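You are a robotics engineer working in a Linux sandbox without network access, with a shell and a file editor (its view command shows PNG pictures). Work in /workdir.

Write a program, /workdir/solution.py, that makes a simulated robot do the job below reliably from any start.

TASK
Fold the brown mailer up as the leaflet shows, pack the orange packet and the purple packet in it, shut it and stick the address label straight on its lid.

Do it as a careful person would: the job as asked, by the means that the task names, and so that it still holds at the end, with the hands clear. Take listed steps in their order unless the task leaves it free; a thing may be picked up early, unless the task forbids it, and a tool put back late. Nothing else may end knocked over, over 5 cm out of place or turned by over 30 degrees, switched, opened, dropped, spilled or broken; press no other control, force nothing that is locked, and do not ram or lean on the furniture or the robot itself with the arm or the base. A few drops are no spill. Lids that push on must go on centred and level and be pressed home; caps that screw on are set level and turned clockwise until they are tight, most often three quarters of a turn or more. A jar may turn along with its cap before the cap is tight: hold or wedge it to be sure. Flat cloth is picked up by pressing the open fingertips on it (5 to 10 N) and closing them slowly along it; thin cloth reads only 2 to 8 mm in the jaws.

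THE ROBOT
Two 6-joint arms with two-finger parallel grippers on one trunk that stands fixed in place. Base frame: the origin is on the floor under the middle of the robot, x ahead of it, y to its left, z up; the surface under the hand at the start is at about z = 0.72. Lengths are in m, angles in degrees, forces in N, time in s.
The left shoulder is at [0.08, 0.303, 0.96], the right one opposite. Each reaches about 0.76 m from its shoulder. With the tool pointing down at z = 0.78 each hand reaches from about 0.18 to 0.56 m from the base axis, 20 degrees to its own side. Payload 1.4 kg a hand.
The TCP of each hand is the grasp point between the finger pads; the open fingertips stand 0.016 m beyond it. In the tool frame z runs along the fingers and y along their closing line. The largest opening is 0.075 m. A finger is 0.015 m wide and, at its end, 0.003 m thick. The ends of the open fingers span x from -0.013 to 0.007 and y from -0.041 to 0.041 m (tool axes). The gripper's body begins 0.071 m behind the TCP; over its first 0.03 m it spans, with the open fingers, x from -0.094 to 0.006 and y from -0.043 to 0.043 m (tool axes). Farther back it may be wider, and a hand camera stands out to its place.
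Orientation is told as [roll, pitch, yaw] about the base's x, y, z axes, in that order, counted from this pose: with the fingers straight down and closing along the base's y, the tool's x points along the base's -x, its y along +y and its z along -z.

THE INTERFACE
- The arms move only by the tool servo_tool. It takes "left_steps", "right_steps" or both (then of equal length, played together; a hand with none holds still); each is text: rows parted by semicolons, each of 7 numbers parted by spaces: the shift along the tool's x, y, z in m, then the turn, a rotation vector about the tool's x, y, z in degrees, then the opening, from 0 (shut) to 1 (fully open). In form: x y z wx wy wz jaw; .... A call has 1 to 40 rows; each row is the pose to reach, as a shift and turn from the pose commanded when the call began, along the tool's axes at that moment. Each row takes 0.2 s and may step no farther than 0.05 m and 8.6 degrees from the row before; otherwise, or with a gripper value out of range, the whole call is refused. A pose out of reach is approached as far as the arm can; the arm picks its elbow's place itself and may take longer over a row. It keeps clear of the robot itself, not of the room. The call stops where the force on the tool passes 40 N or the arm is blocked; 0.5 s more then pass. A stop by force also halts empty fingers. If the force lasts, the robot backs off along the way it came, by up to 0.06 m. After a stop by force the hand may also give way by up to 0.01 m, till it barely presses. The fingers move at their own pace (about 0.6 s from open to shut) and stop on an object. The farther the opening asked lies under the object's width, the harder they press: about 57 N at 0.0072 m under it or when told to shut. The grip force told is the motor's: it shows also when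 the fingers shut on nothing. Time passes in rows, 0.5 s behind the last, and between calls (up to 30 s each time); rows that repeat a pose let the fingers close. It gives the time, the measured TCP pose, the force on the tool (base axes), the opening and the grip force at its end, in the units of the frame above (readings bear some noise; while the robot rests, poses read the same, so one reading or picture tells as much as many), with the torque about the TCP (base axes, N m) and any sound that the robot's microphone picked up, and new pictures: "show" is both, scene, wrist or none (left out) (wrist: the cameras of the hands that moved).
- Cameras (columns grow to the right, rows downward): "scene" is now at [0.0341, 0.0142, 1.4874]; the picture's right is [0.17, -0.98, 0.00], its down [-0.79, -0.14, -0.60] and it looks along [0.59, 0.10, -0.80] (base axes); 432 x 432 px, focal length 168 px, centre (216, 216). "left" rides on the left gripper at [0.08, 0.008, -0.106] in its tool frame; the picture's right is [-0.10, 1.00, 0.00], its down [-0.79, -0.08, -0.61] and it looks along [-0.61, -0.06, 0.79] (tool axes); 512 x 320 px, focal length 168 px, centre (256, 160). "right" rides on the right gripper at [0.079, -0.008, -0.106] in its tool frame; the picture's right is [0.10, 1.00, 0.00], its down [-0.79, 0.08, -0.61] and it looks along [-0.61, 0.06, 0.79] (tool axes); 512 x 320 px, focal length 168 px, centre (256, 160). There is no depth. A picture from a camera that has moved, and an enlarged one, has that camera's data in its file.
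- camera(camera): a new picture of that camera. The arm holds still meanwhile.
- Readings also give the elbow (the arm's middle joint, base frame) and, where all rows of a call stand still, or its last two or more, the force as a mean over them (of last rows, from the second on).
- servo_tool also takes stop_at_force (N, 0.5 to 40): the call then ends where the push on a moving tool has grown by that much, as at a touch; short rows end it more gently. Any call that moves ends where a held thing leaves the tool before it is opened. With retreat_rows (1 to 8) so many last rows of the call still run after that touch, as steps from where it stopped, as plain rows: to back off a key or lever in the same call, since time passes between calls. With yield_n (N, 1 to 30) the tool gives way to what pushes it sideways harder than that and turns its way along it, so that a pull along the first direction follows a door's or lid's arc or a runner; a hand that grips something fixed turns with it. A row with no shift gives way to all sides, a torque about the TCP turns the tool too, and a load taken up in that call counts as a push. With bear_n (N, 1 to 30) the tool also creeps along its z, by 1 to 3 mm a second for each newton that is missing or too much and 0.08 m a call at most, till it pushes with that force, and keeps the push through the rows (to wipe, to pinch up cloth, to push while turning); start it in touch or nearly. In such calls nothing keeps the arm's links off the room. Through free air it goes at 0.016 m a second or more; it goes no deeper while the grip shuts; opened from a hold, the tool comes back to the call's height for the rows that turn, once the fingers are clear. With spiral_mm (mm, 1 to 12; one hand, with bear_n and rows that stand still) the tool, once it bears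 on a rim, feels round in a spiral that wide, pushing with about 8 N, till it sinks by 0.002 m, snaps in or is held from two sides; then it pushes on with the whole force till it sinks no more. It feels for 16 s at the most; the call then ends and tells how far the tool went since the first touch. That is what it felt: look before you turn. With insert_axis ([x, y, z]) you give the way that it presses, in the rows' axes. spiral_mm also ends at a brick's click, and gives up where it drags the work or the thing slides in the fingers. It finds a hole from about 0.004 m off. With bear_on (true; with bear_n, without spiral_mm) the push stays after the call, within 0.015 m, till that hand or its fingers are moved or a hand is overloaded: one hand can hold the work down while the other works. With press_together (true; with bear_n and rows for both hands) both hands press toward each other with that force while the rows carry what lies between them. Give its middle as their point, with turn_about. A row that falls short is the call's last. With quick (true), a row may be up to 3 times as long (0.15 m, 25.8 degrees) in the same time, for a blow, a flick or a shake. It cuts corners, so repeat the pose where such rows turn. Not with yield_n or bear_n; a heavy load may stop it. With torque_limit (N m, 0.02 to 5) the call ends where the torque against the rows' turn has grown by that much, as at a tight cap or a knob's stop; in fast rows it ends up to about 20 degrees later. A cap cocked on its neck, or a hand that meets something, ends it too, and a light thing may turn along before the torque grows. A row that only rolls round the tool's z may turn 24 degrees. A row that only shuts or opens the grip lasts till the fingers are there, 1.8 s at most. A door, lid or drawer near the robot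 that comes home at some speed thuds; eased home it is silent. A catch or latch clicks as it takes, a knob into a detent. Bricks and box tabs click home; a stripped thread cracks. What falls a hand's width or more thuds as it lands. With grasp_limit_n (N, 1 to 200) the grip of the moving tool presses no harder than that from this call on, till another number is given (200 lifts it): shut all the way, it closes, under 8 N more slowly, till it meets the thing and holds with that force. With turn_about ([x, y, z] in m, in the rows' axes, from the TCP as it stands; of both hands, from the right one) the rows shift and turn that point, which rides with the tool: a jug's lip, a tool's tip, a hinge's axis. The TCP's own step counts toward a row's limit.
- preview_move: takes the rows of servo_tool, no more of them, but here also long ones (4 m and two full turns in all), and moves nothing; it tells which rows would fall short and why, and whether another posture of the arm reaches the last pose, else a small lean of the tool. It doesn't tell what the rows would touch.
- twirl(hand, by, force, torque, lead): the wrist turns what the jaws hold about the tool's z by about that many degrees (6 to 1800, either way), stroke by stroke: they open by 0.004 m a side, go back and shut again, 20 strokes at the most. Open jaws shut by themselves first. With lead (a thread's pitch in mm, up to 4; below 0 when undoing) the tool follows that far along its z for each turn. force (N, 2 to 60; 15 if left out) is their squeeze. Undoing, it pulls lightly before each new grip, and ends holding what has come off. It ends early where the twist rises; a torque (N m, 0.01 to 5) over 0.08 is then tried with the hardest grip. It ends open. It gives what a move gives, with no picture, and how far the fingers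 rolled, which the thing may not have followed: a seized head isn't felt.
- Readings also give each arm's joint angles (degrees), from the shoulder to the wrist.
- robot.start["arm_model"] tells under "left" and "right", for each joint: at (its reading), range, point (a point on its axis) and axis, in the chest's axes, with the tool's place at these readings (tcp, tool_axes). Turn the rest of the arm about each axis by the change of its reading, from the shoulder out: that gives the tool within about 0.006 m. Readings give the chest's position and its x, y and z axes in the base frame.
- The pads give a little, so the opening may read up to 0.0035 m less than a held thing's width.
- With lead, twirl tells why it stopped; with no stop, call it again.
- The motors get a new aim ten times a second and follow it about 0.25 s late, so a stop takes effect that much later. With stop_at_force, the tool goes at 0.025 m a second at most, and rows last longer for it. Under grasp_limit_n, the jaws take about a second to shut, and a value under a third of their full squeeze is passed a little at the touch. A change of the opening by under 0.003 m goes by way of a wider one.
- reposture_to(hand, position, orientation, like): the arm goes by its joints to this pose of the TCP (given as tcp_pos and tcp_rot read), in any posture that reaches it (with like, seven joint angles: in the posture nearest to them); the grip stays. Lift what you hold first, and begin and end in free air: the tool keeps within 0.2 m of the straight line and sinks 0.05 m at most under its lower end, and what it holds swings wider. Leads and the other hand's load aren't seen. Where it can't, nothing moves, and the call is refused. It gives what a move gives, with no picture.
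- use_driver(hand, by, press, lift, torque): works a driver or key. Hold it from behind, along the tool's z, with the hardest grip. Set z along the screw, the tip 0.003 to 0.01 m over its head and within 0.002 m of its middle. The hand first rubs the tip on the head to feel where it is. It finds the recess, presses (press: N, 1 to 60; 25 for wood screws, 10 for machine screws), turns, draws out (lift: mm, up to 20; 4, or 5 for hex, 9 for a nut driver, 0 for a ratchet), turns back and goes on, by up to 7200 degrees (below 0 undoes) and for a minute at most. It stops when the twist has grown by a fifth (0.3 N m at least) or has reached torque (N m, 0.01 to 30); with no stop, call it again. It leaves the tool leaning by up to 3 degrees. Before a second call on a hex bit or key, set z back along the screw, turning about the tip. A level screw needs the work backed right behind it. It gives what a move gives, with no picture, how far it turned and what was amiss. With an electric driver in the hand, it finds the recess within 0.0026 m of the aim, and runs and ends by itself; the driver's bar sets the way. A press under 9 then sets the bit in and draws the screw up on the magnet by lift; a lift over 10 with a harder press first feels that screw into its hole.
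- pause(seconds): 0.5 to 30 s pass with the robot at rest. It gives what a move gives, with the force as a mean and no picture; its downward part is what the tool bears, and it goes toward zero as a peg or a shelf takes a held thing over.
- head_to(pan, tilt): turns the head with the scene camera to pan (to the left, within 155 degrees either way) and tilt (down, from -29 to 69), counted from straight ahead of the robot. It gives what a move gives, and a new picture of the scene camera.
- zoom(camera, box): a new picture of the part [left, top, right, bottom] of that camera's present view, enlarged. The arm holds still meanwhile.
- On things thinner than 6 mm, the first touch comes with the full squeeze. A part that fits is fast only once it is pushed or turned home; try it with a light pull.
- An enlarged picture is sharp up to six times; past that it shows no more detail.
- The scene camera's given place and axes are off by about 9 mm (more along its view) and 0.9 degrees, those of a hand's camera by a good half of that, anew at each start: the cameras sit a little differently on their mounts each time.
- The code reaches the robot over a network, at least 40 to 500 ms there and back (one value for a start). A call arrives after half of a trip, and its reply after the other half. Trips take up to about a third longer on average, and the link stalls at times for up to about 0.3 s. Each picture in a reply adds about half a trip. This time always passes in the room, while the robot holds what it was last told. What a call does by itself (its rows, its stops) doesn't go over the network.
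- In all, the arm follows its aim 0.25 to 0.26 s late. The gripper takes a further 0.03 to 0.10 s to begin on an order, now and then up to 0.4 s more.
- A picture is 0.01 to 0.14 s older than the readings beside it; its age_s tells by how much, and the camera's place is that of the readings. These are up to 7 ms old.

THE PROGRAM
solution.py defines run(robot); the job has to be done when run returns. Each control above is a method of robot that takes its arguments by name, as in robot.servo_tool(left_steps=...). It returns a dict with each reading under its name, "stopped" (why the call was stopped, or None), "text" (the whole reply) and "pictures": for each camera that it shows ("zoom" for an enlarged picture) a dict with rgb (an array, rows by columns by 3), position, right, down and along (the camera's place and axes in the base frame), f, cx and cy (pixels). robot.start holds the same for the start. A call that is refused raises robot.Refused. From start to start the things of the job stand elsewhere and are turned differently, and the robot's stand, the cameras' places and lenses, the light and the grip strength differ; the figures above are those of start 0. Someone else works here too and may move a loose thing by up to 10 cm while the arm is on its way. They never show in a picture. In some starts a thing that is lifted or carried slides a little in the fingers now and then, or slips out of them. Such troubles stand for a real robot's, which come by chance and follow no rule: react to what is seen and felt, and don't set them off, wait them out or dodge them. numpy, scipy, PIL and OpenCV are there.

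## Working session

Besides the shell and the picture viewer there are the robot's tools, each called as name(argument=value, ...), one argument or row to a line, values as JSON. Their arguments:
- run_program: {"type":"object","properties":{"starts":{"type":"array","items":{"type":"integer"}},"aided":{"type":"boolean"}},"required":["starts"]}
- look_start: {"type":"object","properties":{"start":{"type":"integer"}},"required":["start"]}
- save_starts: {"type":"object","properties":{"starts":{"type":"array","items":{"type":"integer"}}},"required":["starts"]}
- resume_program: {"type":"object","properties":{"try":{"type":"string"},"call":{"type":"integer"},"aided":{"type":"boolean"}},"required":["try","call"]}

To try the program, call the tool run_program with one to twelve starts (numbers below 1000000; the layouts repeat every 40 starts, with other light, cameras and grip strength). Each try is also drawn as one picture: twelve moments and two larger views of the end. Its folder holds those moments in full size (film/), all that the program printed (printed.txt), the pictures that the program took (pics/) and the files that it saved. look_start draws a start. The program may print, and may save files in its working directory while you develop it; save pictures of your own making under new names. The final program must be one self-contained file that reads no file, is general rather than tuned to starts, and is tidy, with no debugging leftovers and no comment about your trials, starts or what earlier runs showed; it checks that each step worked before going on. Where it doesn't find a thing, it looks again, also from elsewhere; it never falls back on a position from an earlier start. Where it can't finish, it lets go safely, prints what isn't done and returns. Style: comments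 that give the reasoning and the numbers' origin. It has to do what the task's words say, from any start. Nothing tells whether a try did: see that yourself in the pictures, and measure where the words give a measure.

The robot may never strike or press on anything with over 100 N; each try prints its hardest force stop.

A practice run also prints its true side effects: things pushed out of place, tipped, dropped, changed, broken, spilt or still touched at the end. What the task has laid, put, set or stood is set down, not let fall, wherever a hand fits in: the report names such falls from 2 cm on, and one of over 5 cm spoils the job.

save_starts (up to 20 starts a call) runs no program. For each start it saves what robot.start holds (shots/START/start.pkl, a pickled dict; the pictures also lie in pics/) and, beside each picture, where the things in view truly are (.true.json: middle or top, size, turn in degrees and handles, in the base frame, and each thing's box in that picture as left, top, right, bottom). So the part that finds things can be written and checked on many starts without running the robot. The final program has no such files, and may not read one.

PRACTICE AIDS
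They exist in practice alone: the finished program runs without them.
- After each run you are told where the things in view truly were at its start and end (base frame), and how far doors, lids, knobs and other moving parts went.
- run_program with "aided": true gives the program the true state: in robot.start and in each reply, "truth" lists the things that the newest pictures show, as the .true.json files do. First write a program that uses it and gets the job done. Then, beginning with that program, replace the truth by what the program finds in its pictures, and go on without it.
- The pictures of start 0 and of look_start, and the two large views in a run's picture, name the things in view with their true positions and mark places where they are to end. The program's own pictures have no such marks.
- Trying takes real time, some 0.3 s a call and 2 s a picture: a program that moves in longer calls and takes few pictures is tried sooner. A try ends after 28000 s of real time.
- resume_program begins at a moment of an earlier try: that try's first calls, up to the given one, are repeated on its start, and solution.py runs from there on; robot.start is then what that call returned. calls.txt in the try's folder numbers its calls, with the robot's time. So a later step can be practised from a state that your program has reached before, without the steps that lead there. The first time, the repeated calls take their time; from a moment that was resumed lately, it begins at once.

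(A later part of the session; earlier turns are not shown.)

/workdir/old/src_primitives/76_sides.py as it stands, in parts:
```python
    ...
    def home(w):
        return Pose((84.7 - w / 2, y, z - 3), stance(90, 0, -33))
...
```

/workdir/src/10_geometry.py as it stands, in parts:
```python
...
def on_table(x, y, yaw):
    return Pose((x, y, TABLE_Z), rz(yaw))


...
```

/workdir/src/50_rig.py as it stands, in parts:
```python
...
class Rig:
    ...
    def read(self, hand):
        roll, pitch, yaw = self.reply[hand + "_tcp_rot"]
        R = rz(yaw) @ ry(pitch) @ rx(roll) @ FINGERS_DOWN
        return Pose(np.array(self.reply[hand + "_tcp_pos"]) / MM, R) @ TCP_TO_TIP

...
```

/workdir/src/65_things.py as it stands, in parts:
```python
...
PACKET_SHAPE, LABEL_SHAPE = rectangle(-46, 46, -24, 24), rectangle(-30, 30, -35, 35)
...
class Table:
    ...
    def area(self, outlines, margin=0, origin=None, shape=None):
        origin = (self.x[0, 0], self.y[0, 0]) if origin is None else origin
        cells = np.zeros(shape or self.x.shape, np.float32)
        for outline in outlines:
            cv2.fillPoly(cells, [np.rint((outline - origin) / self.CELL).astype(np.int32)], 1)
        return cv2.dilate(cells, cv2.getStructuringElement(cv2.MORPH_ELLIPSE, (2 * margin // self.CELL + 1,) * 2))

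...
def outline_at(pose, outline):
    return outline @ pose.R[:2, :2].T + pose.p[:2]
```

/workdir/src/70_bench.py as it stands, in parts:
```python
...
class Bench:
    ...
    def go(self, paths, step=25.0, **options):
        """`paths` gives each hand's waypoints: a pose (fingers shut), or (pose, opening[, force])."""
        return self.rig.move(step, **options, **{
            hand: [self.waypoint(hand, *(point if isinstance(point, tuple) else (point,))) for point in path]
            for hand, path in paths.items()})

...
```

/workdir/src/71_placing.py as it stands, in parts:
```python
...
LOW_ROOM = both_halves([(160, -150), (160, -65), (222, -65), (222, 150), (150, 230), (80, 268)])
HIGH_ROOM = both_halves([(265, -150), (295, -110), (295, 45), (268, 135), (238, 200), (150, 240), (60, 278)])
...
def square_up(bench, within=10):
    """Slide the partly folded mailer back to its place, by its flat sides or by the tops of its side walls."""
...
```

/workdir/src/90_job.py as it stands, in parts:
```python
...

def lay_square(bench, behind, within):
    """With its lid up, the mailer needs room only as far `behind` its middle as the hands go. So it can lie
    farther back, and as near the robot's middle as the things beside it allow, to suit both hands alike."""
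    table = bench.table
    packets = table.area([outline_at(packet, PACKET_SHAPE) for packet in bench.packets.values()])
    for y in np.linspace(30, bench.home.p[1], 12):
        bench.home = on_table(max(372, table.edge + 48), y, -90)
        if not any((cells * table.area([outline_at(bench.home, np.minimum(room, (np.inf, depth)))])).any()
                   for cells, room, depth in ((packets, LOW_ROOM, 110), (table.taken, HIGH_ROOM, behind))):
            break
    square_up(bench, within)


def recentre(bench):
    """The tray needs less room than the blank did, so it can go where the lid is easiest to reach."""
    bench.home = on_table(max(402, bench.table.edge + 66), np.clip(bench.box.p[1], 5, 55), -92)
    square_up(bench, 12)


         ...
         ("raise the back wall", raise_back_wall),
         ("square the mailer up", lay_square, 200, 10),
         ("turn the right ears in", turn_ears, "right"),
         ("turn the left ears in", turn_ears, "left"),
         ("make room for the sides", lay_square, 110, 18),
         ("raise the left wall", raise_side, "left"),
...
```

```bash
cd /workdir && cat dev/ed.py && cp -r src old/src_150 && python3 - <<'E'
exec(open('dev/ed.py').read())
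p='src/90_job.py'; s=open(p).read()
a=s.index('def lay_square'); b=s.index('def recentre')
s=s[:a]+'''def lay_square(bench, aheads, behind, within):
    """With its lid up, the mailer needs room only as far `behind` its middle as the hands go. So it can lie
    farther back, and as near the robot's middle as the things around it allow, to suit both hands alike."""
    table = bench.table
    packets = table.area([outline_at(packet, PACKET_SHAPE) for packet in bench.packets.values()])
    for y, x in product(np.linspace(30, bench.home.p[1], 12), aheads):
        bench.home = on_table(max(x, table.edge + 48), y, -90)
        if not any((cells * table.area([outline_at(bench.home, np.minimum(room, (np.inf, depth)))])).any()
                   for cells, room, depth in ((packets, LOW_ROOM, 110), (table.taken, HIGH_ROOM, behind))):
            break
    square_up(bench, within)


'''+s[b:]
s=s.replace('lay_square, 200, 10)','lay_square, (372, 364, 356), 218, 10)').replace('lay_square, 110, 18)','lay_square, (378,), 110, 14)')
open(p,'w').write(s)
E
cat dev/harness.py | tail -40; grep -h "^== [89] " runs/149*/log.txt runs/150*/log.txt | awk '{print $2,$(NF-2),$(NF-1),$NF}' | paste - - 
```

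```text
import glob,re
def sub(a,b,n=1):
    hits=[f for f in glob.glob('/workdir/src/*.py') if a in open(f).read()];assert len(hits)==1,(a,hits)
    s=open(hits[0]).read();assert s.count(a)==n,(a,s.count(a));open(hits[0],'w').write(s.replace(a,b))
def redef(text):
    """replace the top-level or method definition of that name"""
    text=text.strip('\n');m=re.match(r'( *)(def|class) (\w+)',text);ind=m[1]
    pat=re.compile(rf'^{ind}{m[2]} {m[3]}\b.*\n(?:(?:{ind} +.*)?\n)*',re.M)
    hits=[f for f in glob.glob('/workdir/src/*.py') if pat.search(open(f).read())];assert len(hits)==1,(m[3],hits)
    s=open(hits[0]).read();assert len(pat.findall(s))==1;o=pat.search(s);tail=len(o[0])-len(o[0].rstrip('\n'))
    open(hits[0],'w').write(s[:o.start()]+text+'\n'*tail+s[o.end():])
def undef(name,ind=''):
    pat=re.compile(rf'^{ind}def {name}\b.*\n(?:(?:{ind} +.*)?\n)*',re.M)
    hits=[f for f in glob.glob('/workdir/src/*.py') if pat.search(open(f).read())];assert len(hits)==1
    s=open(hits[0]).read();open(hits[0],'w').write(pat.sub('',s))
def _send2(s,rows,o):
    for h,p in rows.items():
        r=[joint_room(h,x[0]) for x in p]
        if min(r)<1.01: log('   ! limit',s.robot.n+1,caller(),h,sum(x<1.01 for x in r),'of',len(r))
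    return _send(s,rows,o)
Rig.send=_send2
def _enc(o):
    if isinstance(o,(Pose,Arm,Picture,Table,Rig,Bench)): return ('@',type(o).__name__,{k:_enc(v) for k,v in o.__dict__.items() if k not in('robot','smooth','redness')})
    if isinstance(o,dict): return {k:_enc(v) for k,v in o.items()}
    if isinstance(o,(list,tuple)): return type(o)(map(_enc,o))
    return o
def _dec(o):
    if isinstance(o,tuple) and len(o)==3 and isinstance(o[0],str) and o[0]=='@':
        x=object.__new__(globals()[o[1]]);x.__dict__=_dec(o[2]);return x
    if isinstance(o,dict): return {k:_dec(v) for k,v in o.items()}
    if isinstance(o,(list,tuple)): return type(o)(map(_dec,o))
    return o
def snap(b,tag,cam='scene',point=(0,20,30),r=170):
    keep(b.rig,b.rig.close_up(b.box@point,r) if cam=='scene' else b.rig.hand_picture(cam),tag)
def before_steps(b): pass
real_run=run
def run(robot):
    first=0
    if RESUME:
        first=RESUME[1];n,b,la=pickle.load(open(f'/workdir/runs/{RESUME[0]}/state_{first}.pkl','rb'));b=_dec(b);b.rig.robot=Spy(robot,n);LASTA.update(la)
    else: b=Bench(Rig(Spy(robot)))
    G['bench']=b;rig=b.rig
    try:
        before_steps(b)
        for i,(name,step,*args) in list(enumerate(STEPS+[('END',None)]))[first:]:
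            rig.reply={k:v for k,v in rig.reply.items() if k not in('pictures','truth')}
            pickle.dump((rig.robot.n,_enc(b),LASTA),open(f'state_{i}.pkl','wb'))
            log(f'== {i} {name} call {rig.robot.n} t{rig.robot.t:.0f}',f'box {I_(b.box.p[:2])} {b.box.yaw:.0f}' if b.box else '')
            if not step:
                snap(b,'end',r=110);l=truth_pose(rig,'address label')
                if l: d=truth_pose(rig).inverse()@l;log('label',d.p[:2],d.yaw,rig.robot.now['address label'],{AB[k]:v for k,v in true_angles(rig).items()})
            if i>=STOP or not step: break
            step(b,*args)
            if i==0 and truth_pose(rig): rig.d0=b.box@truth_pose(rig).inverse()
    except Exception as e: log('EXC',repr(e),[f'{f.name}:{f.line[:40]}' for f in traceback.extract_tb(e.__traceback__)[1:] if f.name[0]!='_'][-4:])
8 [386 34] -90	9 [386 34] -90
8 [386 80] -94	9 [386 80] -94
8 [383 31] -90	9 [383 31] -90
8 [380 -4] -93	9 [380 -4] -93
8 [386 63] -88	9 [386 63] -88
8 [382 12] -88	9 [382 12] -88
8 [381 62] -86	9 [381 62] -86
8 [388 27] -91	9 [388 27] -91
8 [378 40] -89	9 [378 40] -89
8 [383 53] -87	9 [383 53] -87
8 [378 65] -87	9 [378 65] -87
8 [378 28] -87	9 [378 28] -87
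8 [379 27] -89	9 [379 27] -89
8 [382 30] -88	9 [382 30] -88
8 [380 30] -89	9 [380 30] -89
8 [385 87] -88	9 [377 35] -89
8 [386 43] -89	9 [386 43] -89
8 [383 68] -90	9 [383 68] -90
8 [396 119] -89	9 [396 119] -89
8 [382 107] -89	9 [382 107] -89
8 [387 80] -88	9 [377 35] -88
8 [384 53] -87	9 [384 53] -87
8 [380 35] -89	9 [380 35] -89
8 [385 105] -87	9 [385 105] -87
```

```bash
cd /workdir && head -75 dev/harness.py | cut -c1-260; head -12 runs/150_start273/log.txt | cut -c1-200
```

```text
# development only: logging, state saving and restoring
import pickle,time,os,traceback,sys
np.set_printoptions(precision=1,suppress=True,linewidth=200)
RESUME=None;STOP=99;TRACE=()
def log(*a):
    with open('log.txt','a') as f: print(*[round(float(x),2) if isinstance(x,(float,np.floating)) else x for x in a],file=f)
AB={'front':'F','back':'B','lid':'Lid','tuck':'Tk'};LONG={'front':'front wall','back':'back wall','lid':'lid','tuck':'tuck flap'}
for _s in HANDS:
    for _k,_n,_a in(('front ear','front ear','fe'),('back ear','back ear','be'),('outer','outer wall','o'),('top','wall top','t'),('inner','inner wall','i'),('wing','lid wing','w')): LONG[f'{_s} {_k}']=f'{_s} {_n}';AB[f'{_s} {_k}']=_s[0].upper()+_a
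def caller(skip=()):
    f=sys._getframe(2)
    while f and (f.f_code.co_name in ('go','move','play','send','follow','settle','f','<listcomp>','<dictcomp>','measure')+tuple(skip) or f.f_code.co_name[0]=='_'): f=f.f_back
    return f'{f.f_code.co_name}:{f.f_lineno-f.f_code.co_firstlineno}'
class Spy:
    def __init__(s,robot,n=0): s.r=robot;s.start=robot.start;s.Refused=robot.Refused;s.n=n;s.T={};s.eat(robot.start)
    def eat(s,r):
        s.now={t['name']:t for t in r.get('truth') or []};s.T.update(s.now);s.t=r.get('time_s',s.__dict__.get('t',0))
    def __getattr__(s,k):
        def f(**kw):
            r=getattr(s.r,k)(**kw);s.n+=1;s.eat(r)
            if k=='servo_tool':
                for l in r['text'].split('\n'):
                    if not l.startswith(('left_','right_','time_s','chest','head pan')) and 'joints allow' not in l and 'stops so far' not in l:
                        key=caller().split(':')[0],l[:14];G[key]=G.get(key,0)+1
                        if 'stopped in' in l: open('stops.txt','a').write(l+'\n')
                        if G[key]<3 or 'heard' in l: log('   !',s.n,caller(),l.replace(', approached as far as the arm can','').split('; the comm')[0].split('(the read')[0][:130])
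            return r
        return f
def truth_pose(rig,name='brown mailer'):
    m=rig.robot.now.get(name);return m and on_table(m['centre'][0]*1000,m['centre'][1]*1000,m['yaw'])
def true_angles(rig): return {n:rig.robot.now['brown mailer '+l]['now'] for n,l in LONG.items() if 'brown mailer '+l in rig.robot.now}
def keep(rig,p,tag,state=None,extra=None):
    n=rig.robot.n;im=p.rgb.astype('u1').copy()
    if state is not None:
        S=Shape(state);pts=S.rim();v=~S.hides(pts,p.pose.p)
        for q in p.project(pts[v]): cv2.circle(im,tuple(np.rint(q*16).astype(int)),10,(255,0,0),-1,shift=4)
    cv2.putText(im,f'{n} {tag}',(4,16),0,.55,(255,255,0),2);cv2.imwrite(f's{n:04d}.jpg',im[...,::-1])
    b=G['bench'].box or Pose()
    pickle.dump((tag,'scene',p.rgb.astype('u1'),p.pose.p,p.pose.R,p.f,p.centre,rig.robot.now,b.p,b.R,extra),open(f's{n:04d}.pkl','wb'))
G={};LASTA={};I_=lambda v:str(np.rint(v).astype(int))
def err(rig,pose,name='brown mailer',period=360):
    t=truth_pose(rig,name)
    if not t: return ''
    d=rig.__dict__.get('d0') or Pose();e=(d@t).inverse()@pose;m=rig.robot.now[name]
    return f" d[{e.p[0]:.0f} {e.p[1]:.0f} {wrap(e.yaw,period):.0f}]"+(f" tilt{m['tilt']}" if m['tilt'] else '')
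_solve=Fit.solve
def _solve2(s,likely,before):
    st=_solve(s,likely,before);G['fit']=s,st,likely,before;return st
Fit.solve=_solve2
_look=Bench.look
def _look2(b,*a,**k):
    was=b.box;r=_look(b,*a,**k);rig=b.rig;fit,st,likely,before=G['fit'];c=caller();m=fit.misfit(st);mv=was.inverse()@b.box
    keep(rig,fit.picture,c,st,dict(state=st,likely=likely,before=before,expected=fit.expected,spread=fit.spread,card=fit.card.astype('f2')))
    T=true_angles(rig);s=''
    for n,v in b.angles.items():
        t=T.get(n);l=LASTA.get(n,(0,0));t_=l[1] if t is None else t
        if abs(v-l[0])>4 or abs(t_-l[1])>4: s+=f' {AB[n]}={v:.0f}'+('' if t is None else '.' if abs(t-v)<2.5 else f'/{t:.0f}');LASTA[n]=v,t_
    log(f"#{rig.robot.n} {c}"+(f" mv[{mv.p[0]:.0f} {mv.p[1]:.0f} {mv.yaw:.0f}]" if np.hypot(*mv.p[:2])>2.5 or abs(mv.yaw)>1.5 else '')+err(rig,b.box).replace('-0 ','0 ').replace('-0]','0]').replace(' d[0 0 0]','')+(f' MIS={m:.3f}' if m>.004 else '')+s)
    return r
Bench.look=_look2
_find=find
def _find2(rig,what,*a,**k):
    n=rig.robot.n;p=_find(rig,what,*a,**k);o=G.get(what);G[what]=p
    if o is None or np.linalg.norm(o.p-p.p)>3 or rig.robot.n-n>2: log(f"#{rig.robot.n} find {what} {I_(p.p[:2])} {p.yaw:.0f} c{G['contrast']:.2f} n{rig.robot.n-n}"+err(rig,p,what.replace('label','address label'),180))
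    return p
find=_find2
_match=match_outline
def _match2(picture,likeness,outline,*a):
    p,c=_match(picture,likeness,outline,*a);G['contrast']=c;rig=G['bench'].rig;w=caller()
    keep(rig,picture,f'{w} {c:.2f}')
    if not w.startswith(('find:','search_b')): log(f"#{rig.robot.n} match {w} {I_(p.p[:2])} {p.yaw:.0f} c{c:.2f}"+(err(rig,p,'address label') if 'label' in w else ''))
    return p,c
match_outline=_match2
== 0 find the things call 0 t0 
#30 match likeliest:1 [402 120] 168 c0.84
#31 find orange packet [402 121] 163 c0.93 n2 d[-6 7 -3]
#32 match likeliest:1 [558 104] 144 c0.84
#33 find purple packet [560 103] 146 c0.96 n2 d[10 -10 -3]
== 1 lay the mailer ready call 34 t46 box [ 351 -191] 32
#60 match likeliest:1 [590 344] 12 c0.83
#61 find orange packet [592 345] 17 c0.95 n2 d[4 -1 1]
#62 match likeliest:1 [558 104] 144 c0.84
#74 match likeliest:1 [610 380] 24 c0.85
#75 find orange packet [611 380] 19 c0.95 n2 d[5 -1 1]
#76 match likeliest:1 [558 104] 144 c0.84
```

```bash
cd /workdir && awk 'length>120{print FILENAME":"FNR": "$0}' src/*.py | sed 's#src/##' ; python3 - <<'E'
import re,glob,ast
s=''.join(open(f).read() for f in sorted(glob.glob('src/*.py')))
t=ast.parse(s)
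names=set()
for n in ast.walk(t):
    if isinstance(n,(ast.FunctionDef,ast.ClassDef)): names.add(n.name)
    if isinstance(n,ast.Name) and isinstance(n.ctx,ast.Store): names.add(n.id)
    if isinstance(n,ast.Attribute) and isinstance(n.ctx,ast.Store): names.add(n.attr)
    if isinstance(n,ast.alias): names.add(n.asname or n.name)
print([n for n in names if len(re.findall(r'\b'+n+r'\b',s))<2])
for f in ast.walk(t):
    if isinstance(f,ast.FunctionDef):
        used={n.id for n in ast.walk(f) if isinstance(n,ast.Name) and isinstance(n.ctx,ast.Load)}
        st={n.id for n in ast.walk(f) if isinstance(n,ast.Name) and isinstance(n.ctx,ast.Store)}|{a.arg for a in f.args.args}
        if st-used-{'_','self'}: print(f.name,st-used-{'_','self'})
print([f.name for f in t.body if isinstance(f,ast.FunctionDef) and not ast.get_docstring(f) and f.end_lineno-f.lineno>4])
E
```

```text
45_panels.py:121:         step = 0.5 * step / (step + 0.05) * (sample(picture.amid_card, probes) > 0.5) * (points[index, 2:] > TABLE_Z + 10)
50_rig.py:154:             position, orientation, like = (self.reply[f"{hand}_{key}"] for key in ("tcp_pos", "tcp_rot", "joint angles"))
65_things.py:52:     return find(rig, colour + " packet", lambda picture: coloured(picture, colour), PACKET_SHAPE, (0, PACKET[2]), near, 1)
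70_bench.py:59:             shape, misfit = min((shape, misfit), self.fit(camera, self.fit(camera, self.box, bent, 160)[0].box, bent, 40),
71_placing.py:21:     on_packets = table.overlap(table.area([outline_at(packet, PACKET_SHAPE) for packet in packets]), [outline_at(turned, LOW_ROOM)])
71_placing.py:22:     cost = (0.1 * table.overlap(table.taken, [outline_at(turned, HIGH_ROOM)]) + 6 * (on_packets > 50) + 0.001 * on_packets
71_placing.py:40:                 + 0.05 * table.overlap(table.area([outline_at(packet, PACKET_SHAPE) for packet in packets]), outlines, 10)
71_placing.py:60:     paths = {hand: path + [path[-1].shifted(unit(path[-1].p - path[-2].p + 1e-9) * min(8, np.linalg.norm(path[-1].p - path[0].p) / 4))]
71_placing.py:70:         rig.move(8, **{hand: pushing(hand, goal, extra[hand] + press * (0.4 * ways[hand] / (np.linalg.norm(ways[hand]) + 1) - Z))
71_placing.py:82:     poses = [start.toward(Pose(middle, rz(blank.yaw + by)), share) @ Pose(-BLANK_MIDDLE) for share in np.linspace(0, 1, 9)]
71_placing.py:87:         reach = np.array([np.linalg.norm((track - arm_base(hand))[:, :2], axis=1) for hand, track in zip(HANDS, (left, right))])
71_placing.py:130:     return abs(box.p[0] - home.p[0]) < within and abs(box.p[1] - home.p[1]) < 1.5 * within and abs(wrap(box.yaw - home.yaw)) < 1 + within / 3
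72_walls.py:55:     bench.go({hand: [(end, span - 20, press), (end, wide), (end, wide), (rocked(lean / 3, wide).shifted(10 * Z), wide)]})
72_walls.py:146:     axes = stance(*blend(angle, {8: (70, -5, -30), 22: (75, 0, -42), 32: (78, 5, -42), 55: (80, 10, -30), 100: (85, 12, -5)}))
72_walls.py:157:     bench.go({hand: [(on_wing_edge(a, np.interp(a, (rest, 90), (30, 22)), np.interp(a, (25, 65), (-overlap, 0)), 7), 0, -1.5 * Y)
74_ears.py:7:     "back ear": [((45, 0, 30), {-40: (90, 45, 10), 0: (90, 45, 10), 40: (88, 50, 5), 70: (82, 56, -8), 110: (80, 60, -16)}),
74_ears.py:20:         return Pose((80, side * 52.5, height) + 36 * along - 5 * inward, stance(*blend(angle, stroke))), 0, force * inward
76_sides.py:14:         return placed(side_panel(outer, bend) @ (197.7 + clear, -10, 0) + (level + up) * Z, axes, flank(1, 0)), 0, -force * X
76_sides.py:26:         bench.go({hand: [on_edge(1, 6, 0, 7), on_edge(1, 4, 0, 4), on_edge(1, 3, 0, 1), on_edge(1, 2, 5), on_edge(0, 0, 6, up=-1),
76_sides.py:28:         bench.go({hand: [on_edge(o, b, 0, f) for o, b, f in ((2, 8, 7), (6, 20, 7), (8, 30, 7), (8, 45, 7), (8, 58, 5))]}, 8, rest=10)
76_sides.py:42:         return placed(side_panel(0, bend) @ (197.7 + clear, -10, 0), stance(90, 0, -24), (0, -opening / 2, -depth)), opening
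76_sides.py:96:             bench.go({hand: [(behind_wing(86, 49 - 2 * attempt, 122), 0, -1.5 * Y)] * 4 + [behind_wing(86, 78, 122)]}, 8)
76_sides.py:125:         bench.go({hand: [(on_inner(90, 90, 24, 60).shifted((x, 0, z)), 60) for x, z in ((45, 50), (45, 6), (0, 6))]}, 12)
80_packets.py:45:         beside, ahead, high, low = holding(165, -60, 96), holding(-4, -60, 96), holding(-4, -14, 92), holding(-4, 0, level)
80_packets.py:62:     packet, contrast = match_outline(picture, coloured(picture, colour, 1), PACKET_SHAPE, (CARD + (layer + 1) * PACKET[2],),
80_packets.py:64:     return (abs(outline_at(bench.box.inverse() @ packet, PACKET_SHAPE)) < (78, 54)).all() if contrast > 0.17 else is_laid
80_packets.py:81:         frame, contrast = match_outline(picture, coloured(picture, colour), PACKET_SHAPE, (0, PACKET[2]), frame.p, (15, 15), 1,
85_lid.py:60:     for way in ((80, -62, 60, 62, 6, 0, 5), (85, -78, 59, 72, 3, 0, 5), (90, -86, 57, 72, 0, 0, 6), (90, -86, 57, 72, 0, 0, 12)):
88_label.py:58:     pose, contrast = match_outline(picture, white(picture), LABEL_SHAPE, (height,), (0, 0), (35, 35), 0.7, range(-30, 31), plane)
['__matmul__']
['push_front_wall', 'raise_front_wall', 'push_back_wall', 'raise_back_wall', 'turn_ears', 'raise_side', 'roll_side', 'bend_wing', 'fold_wing', 'pack', 'shut_mailer', 'stick_label', 'survey', 'run']
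```

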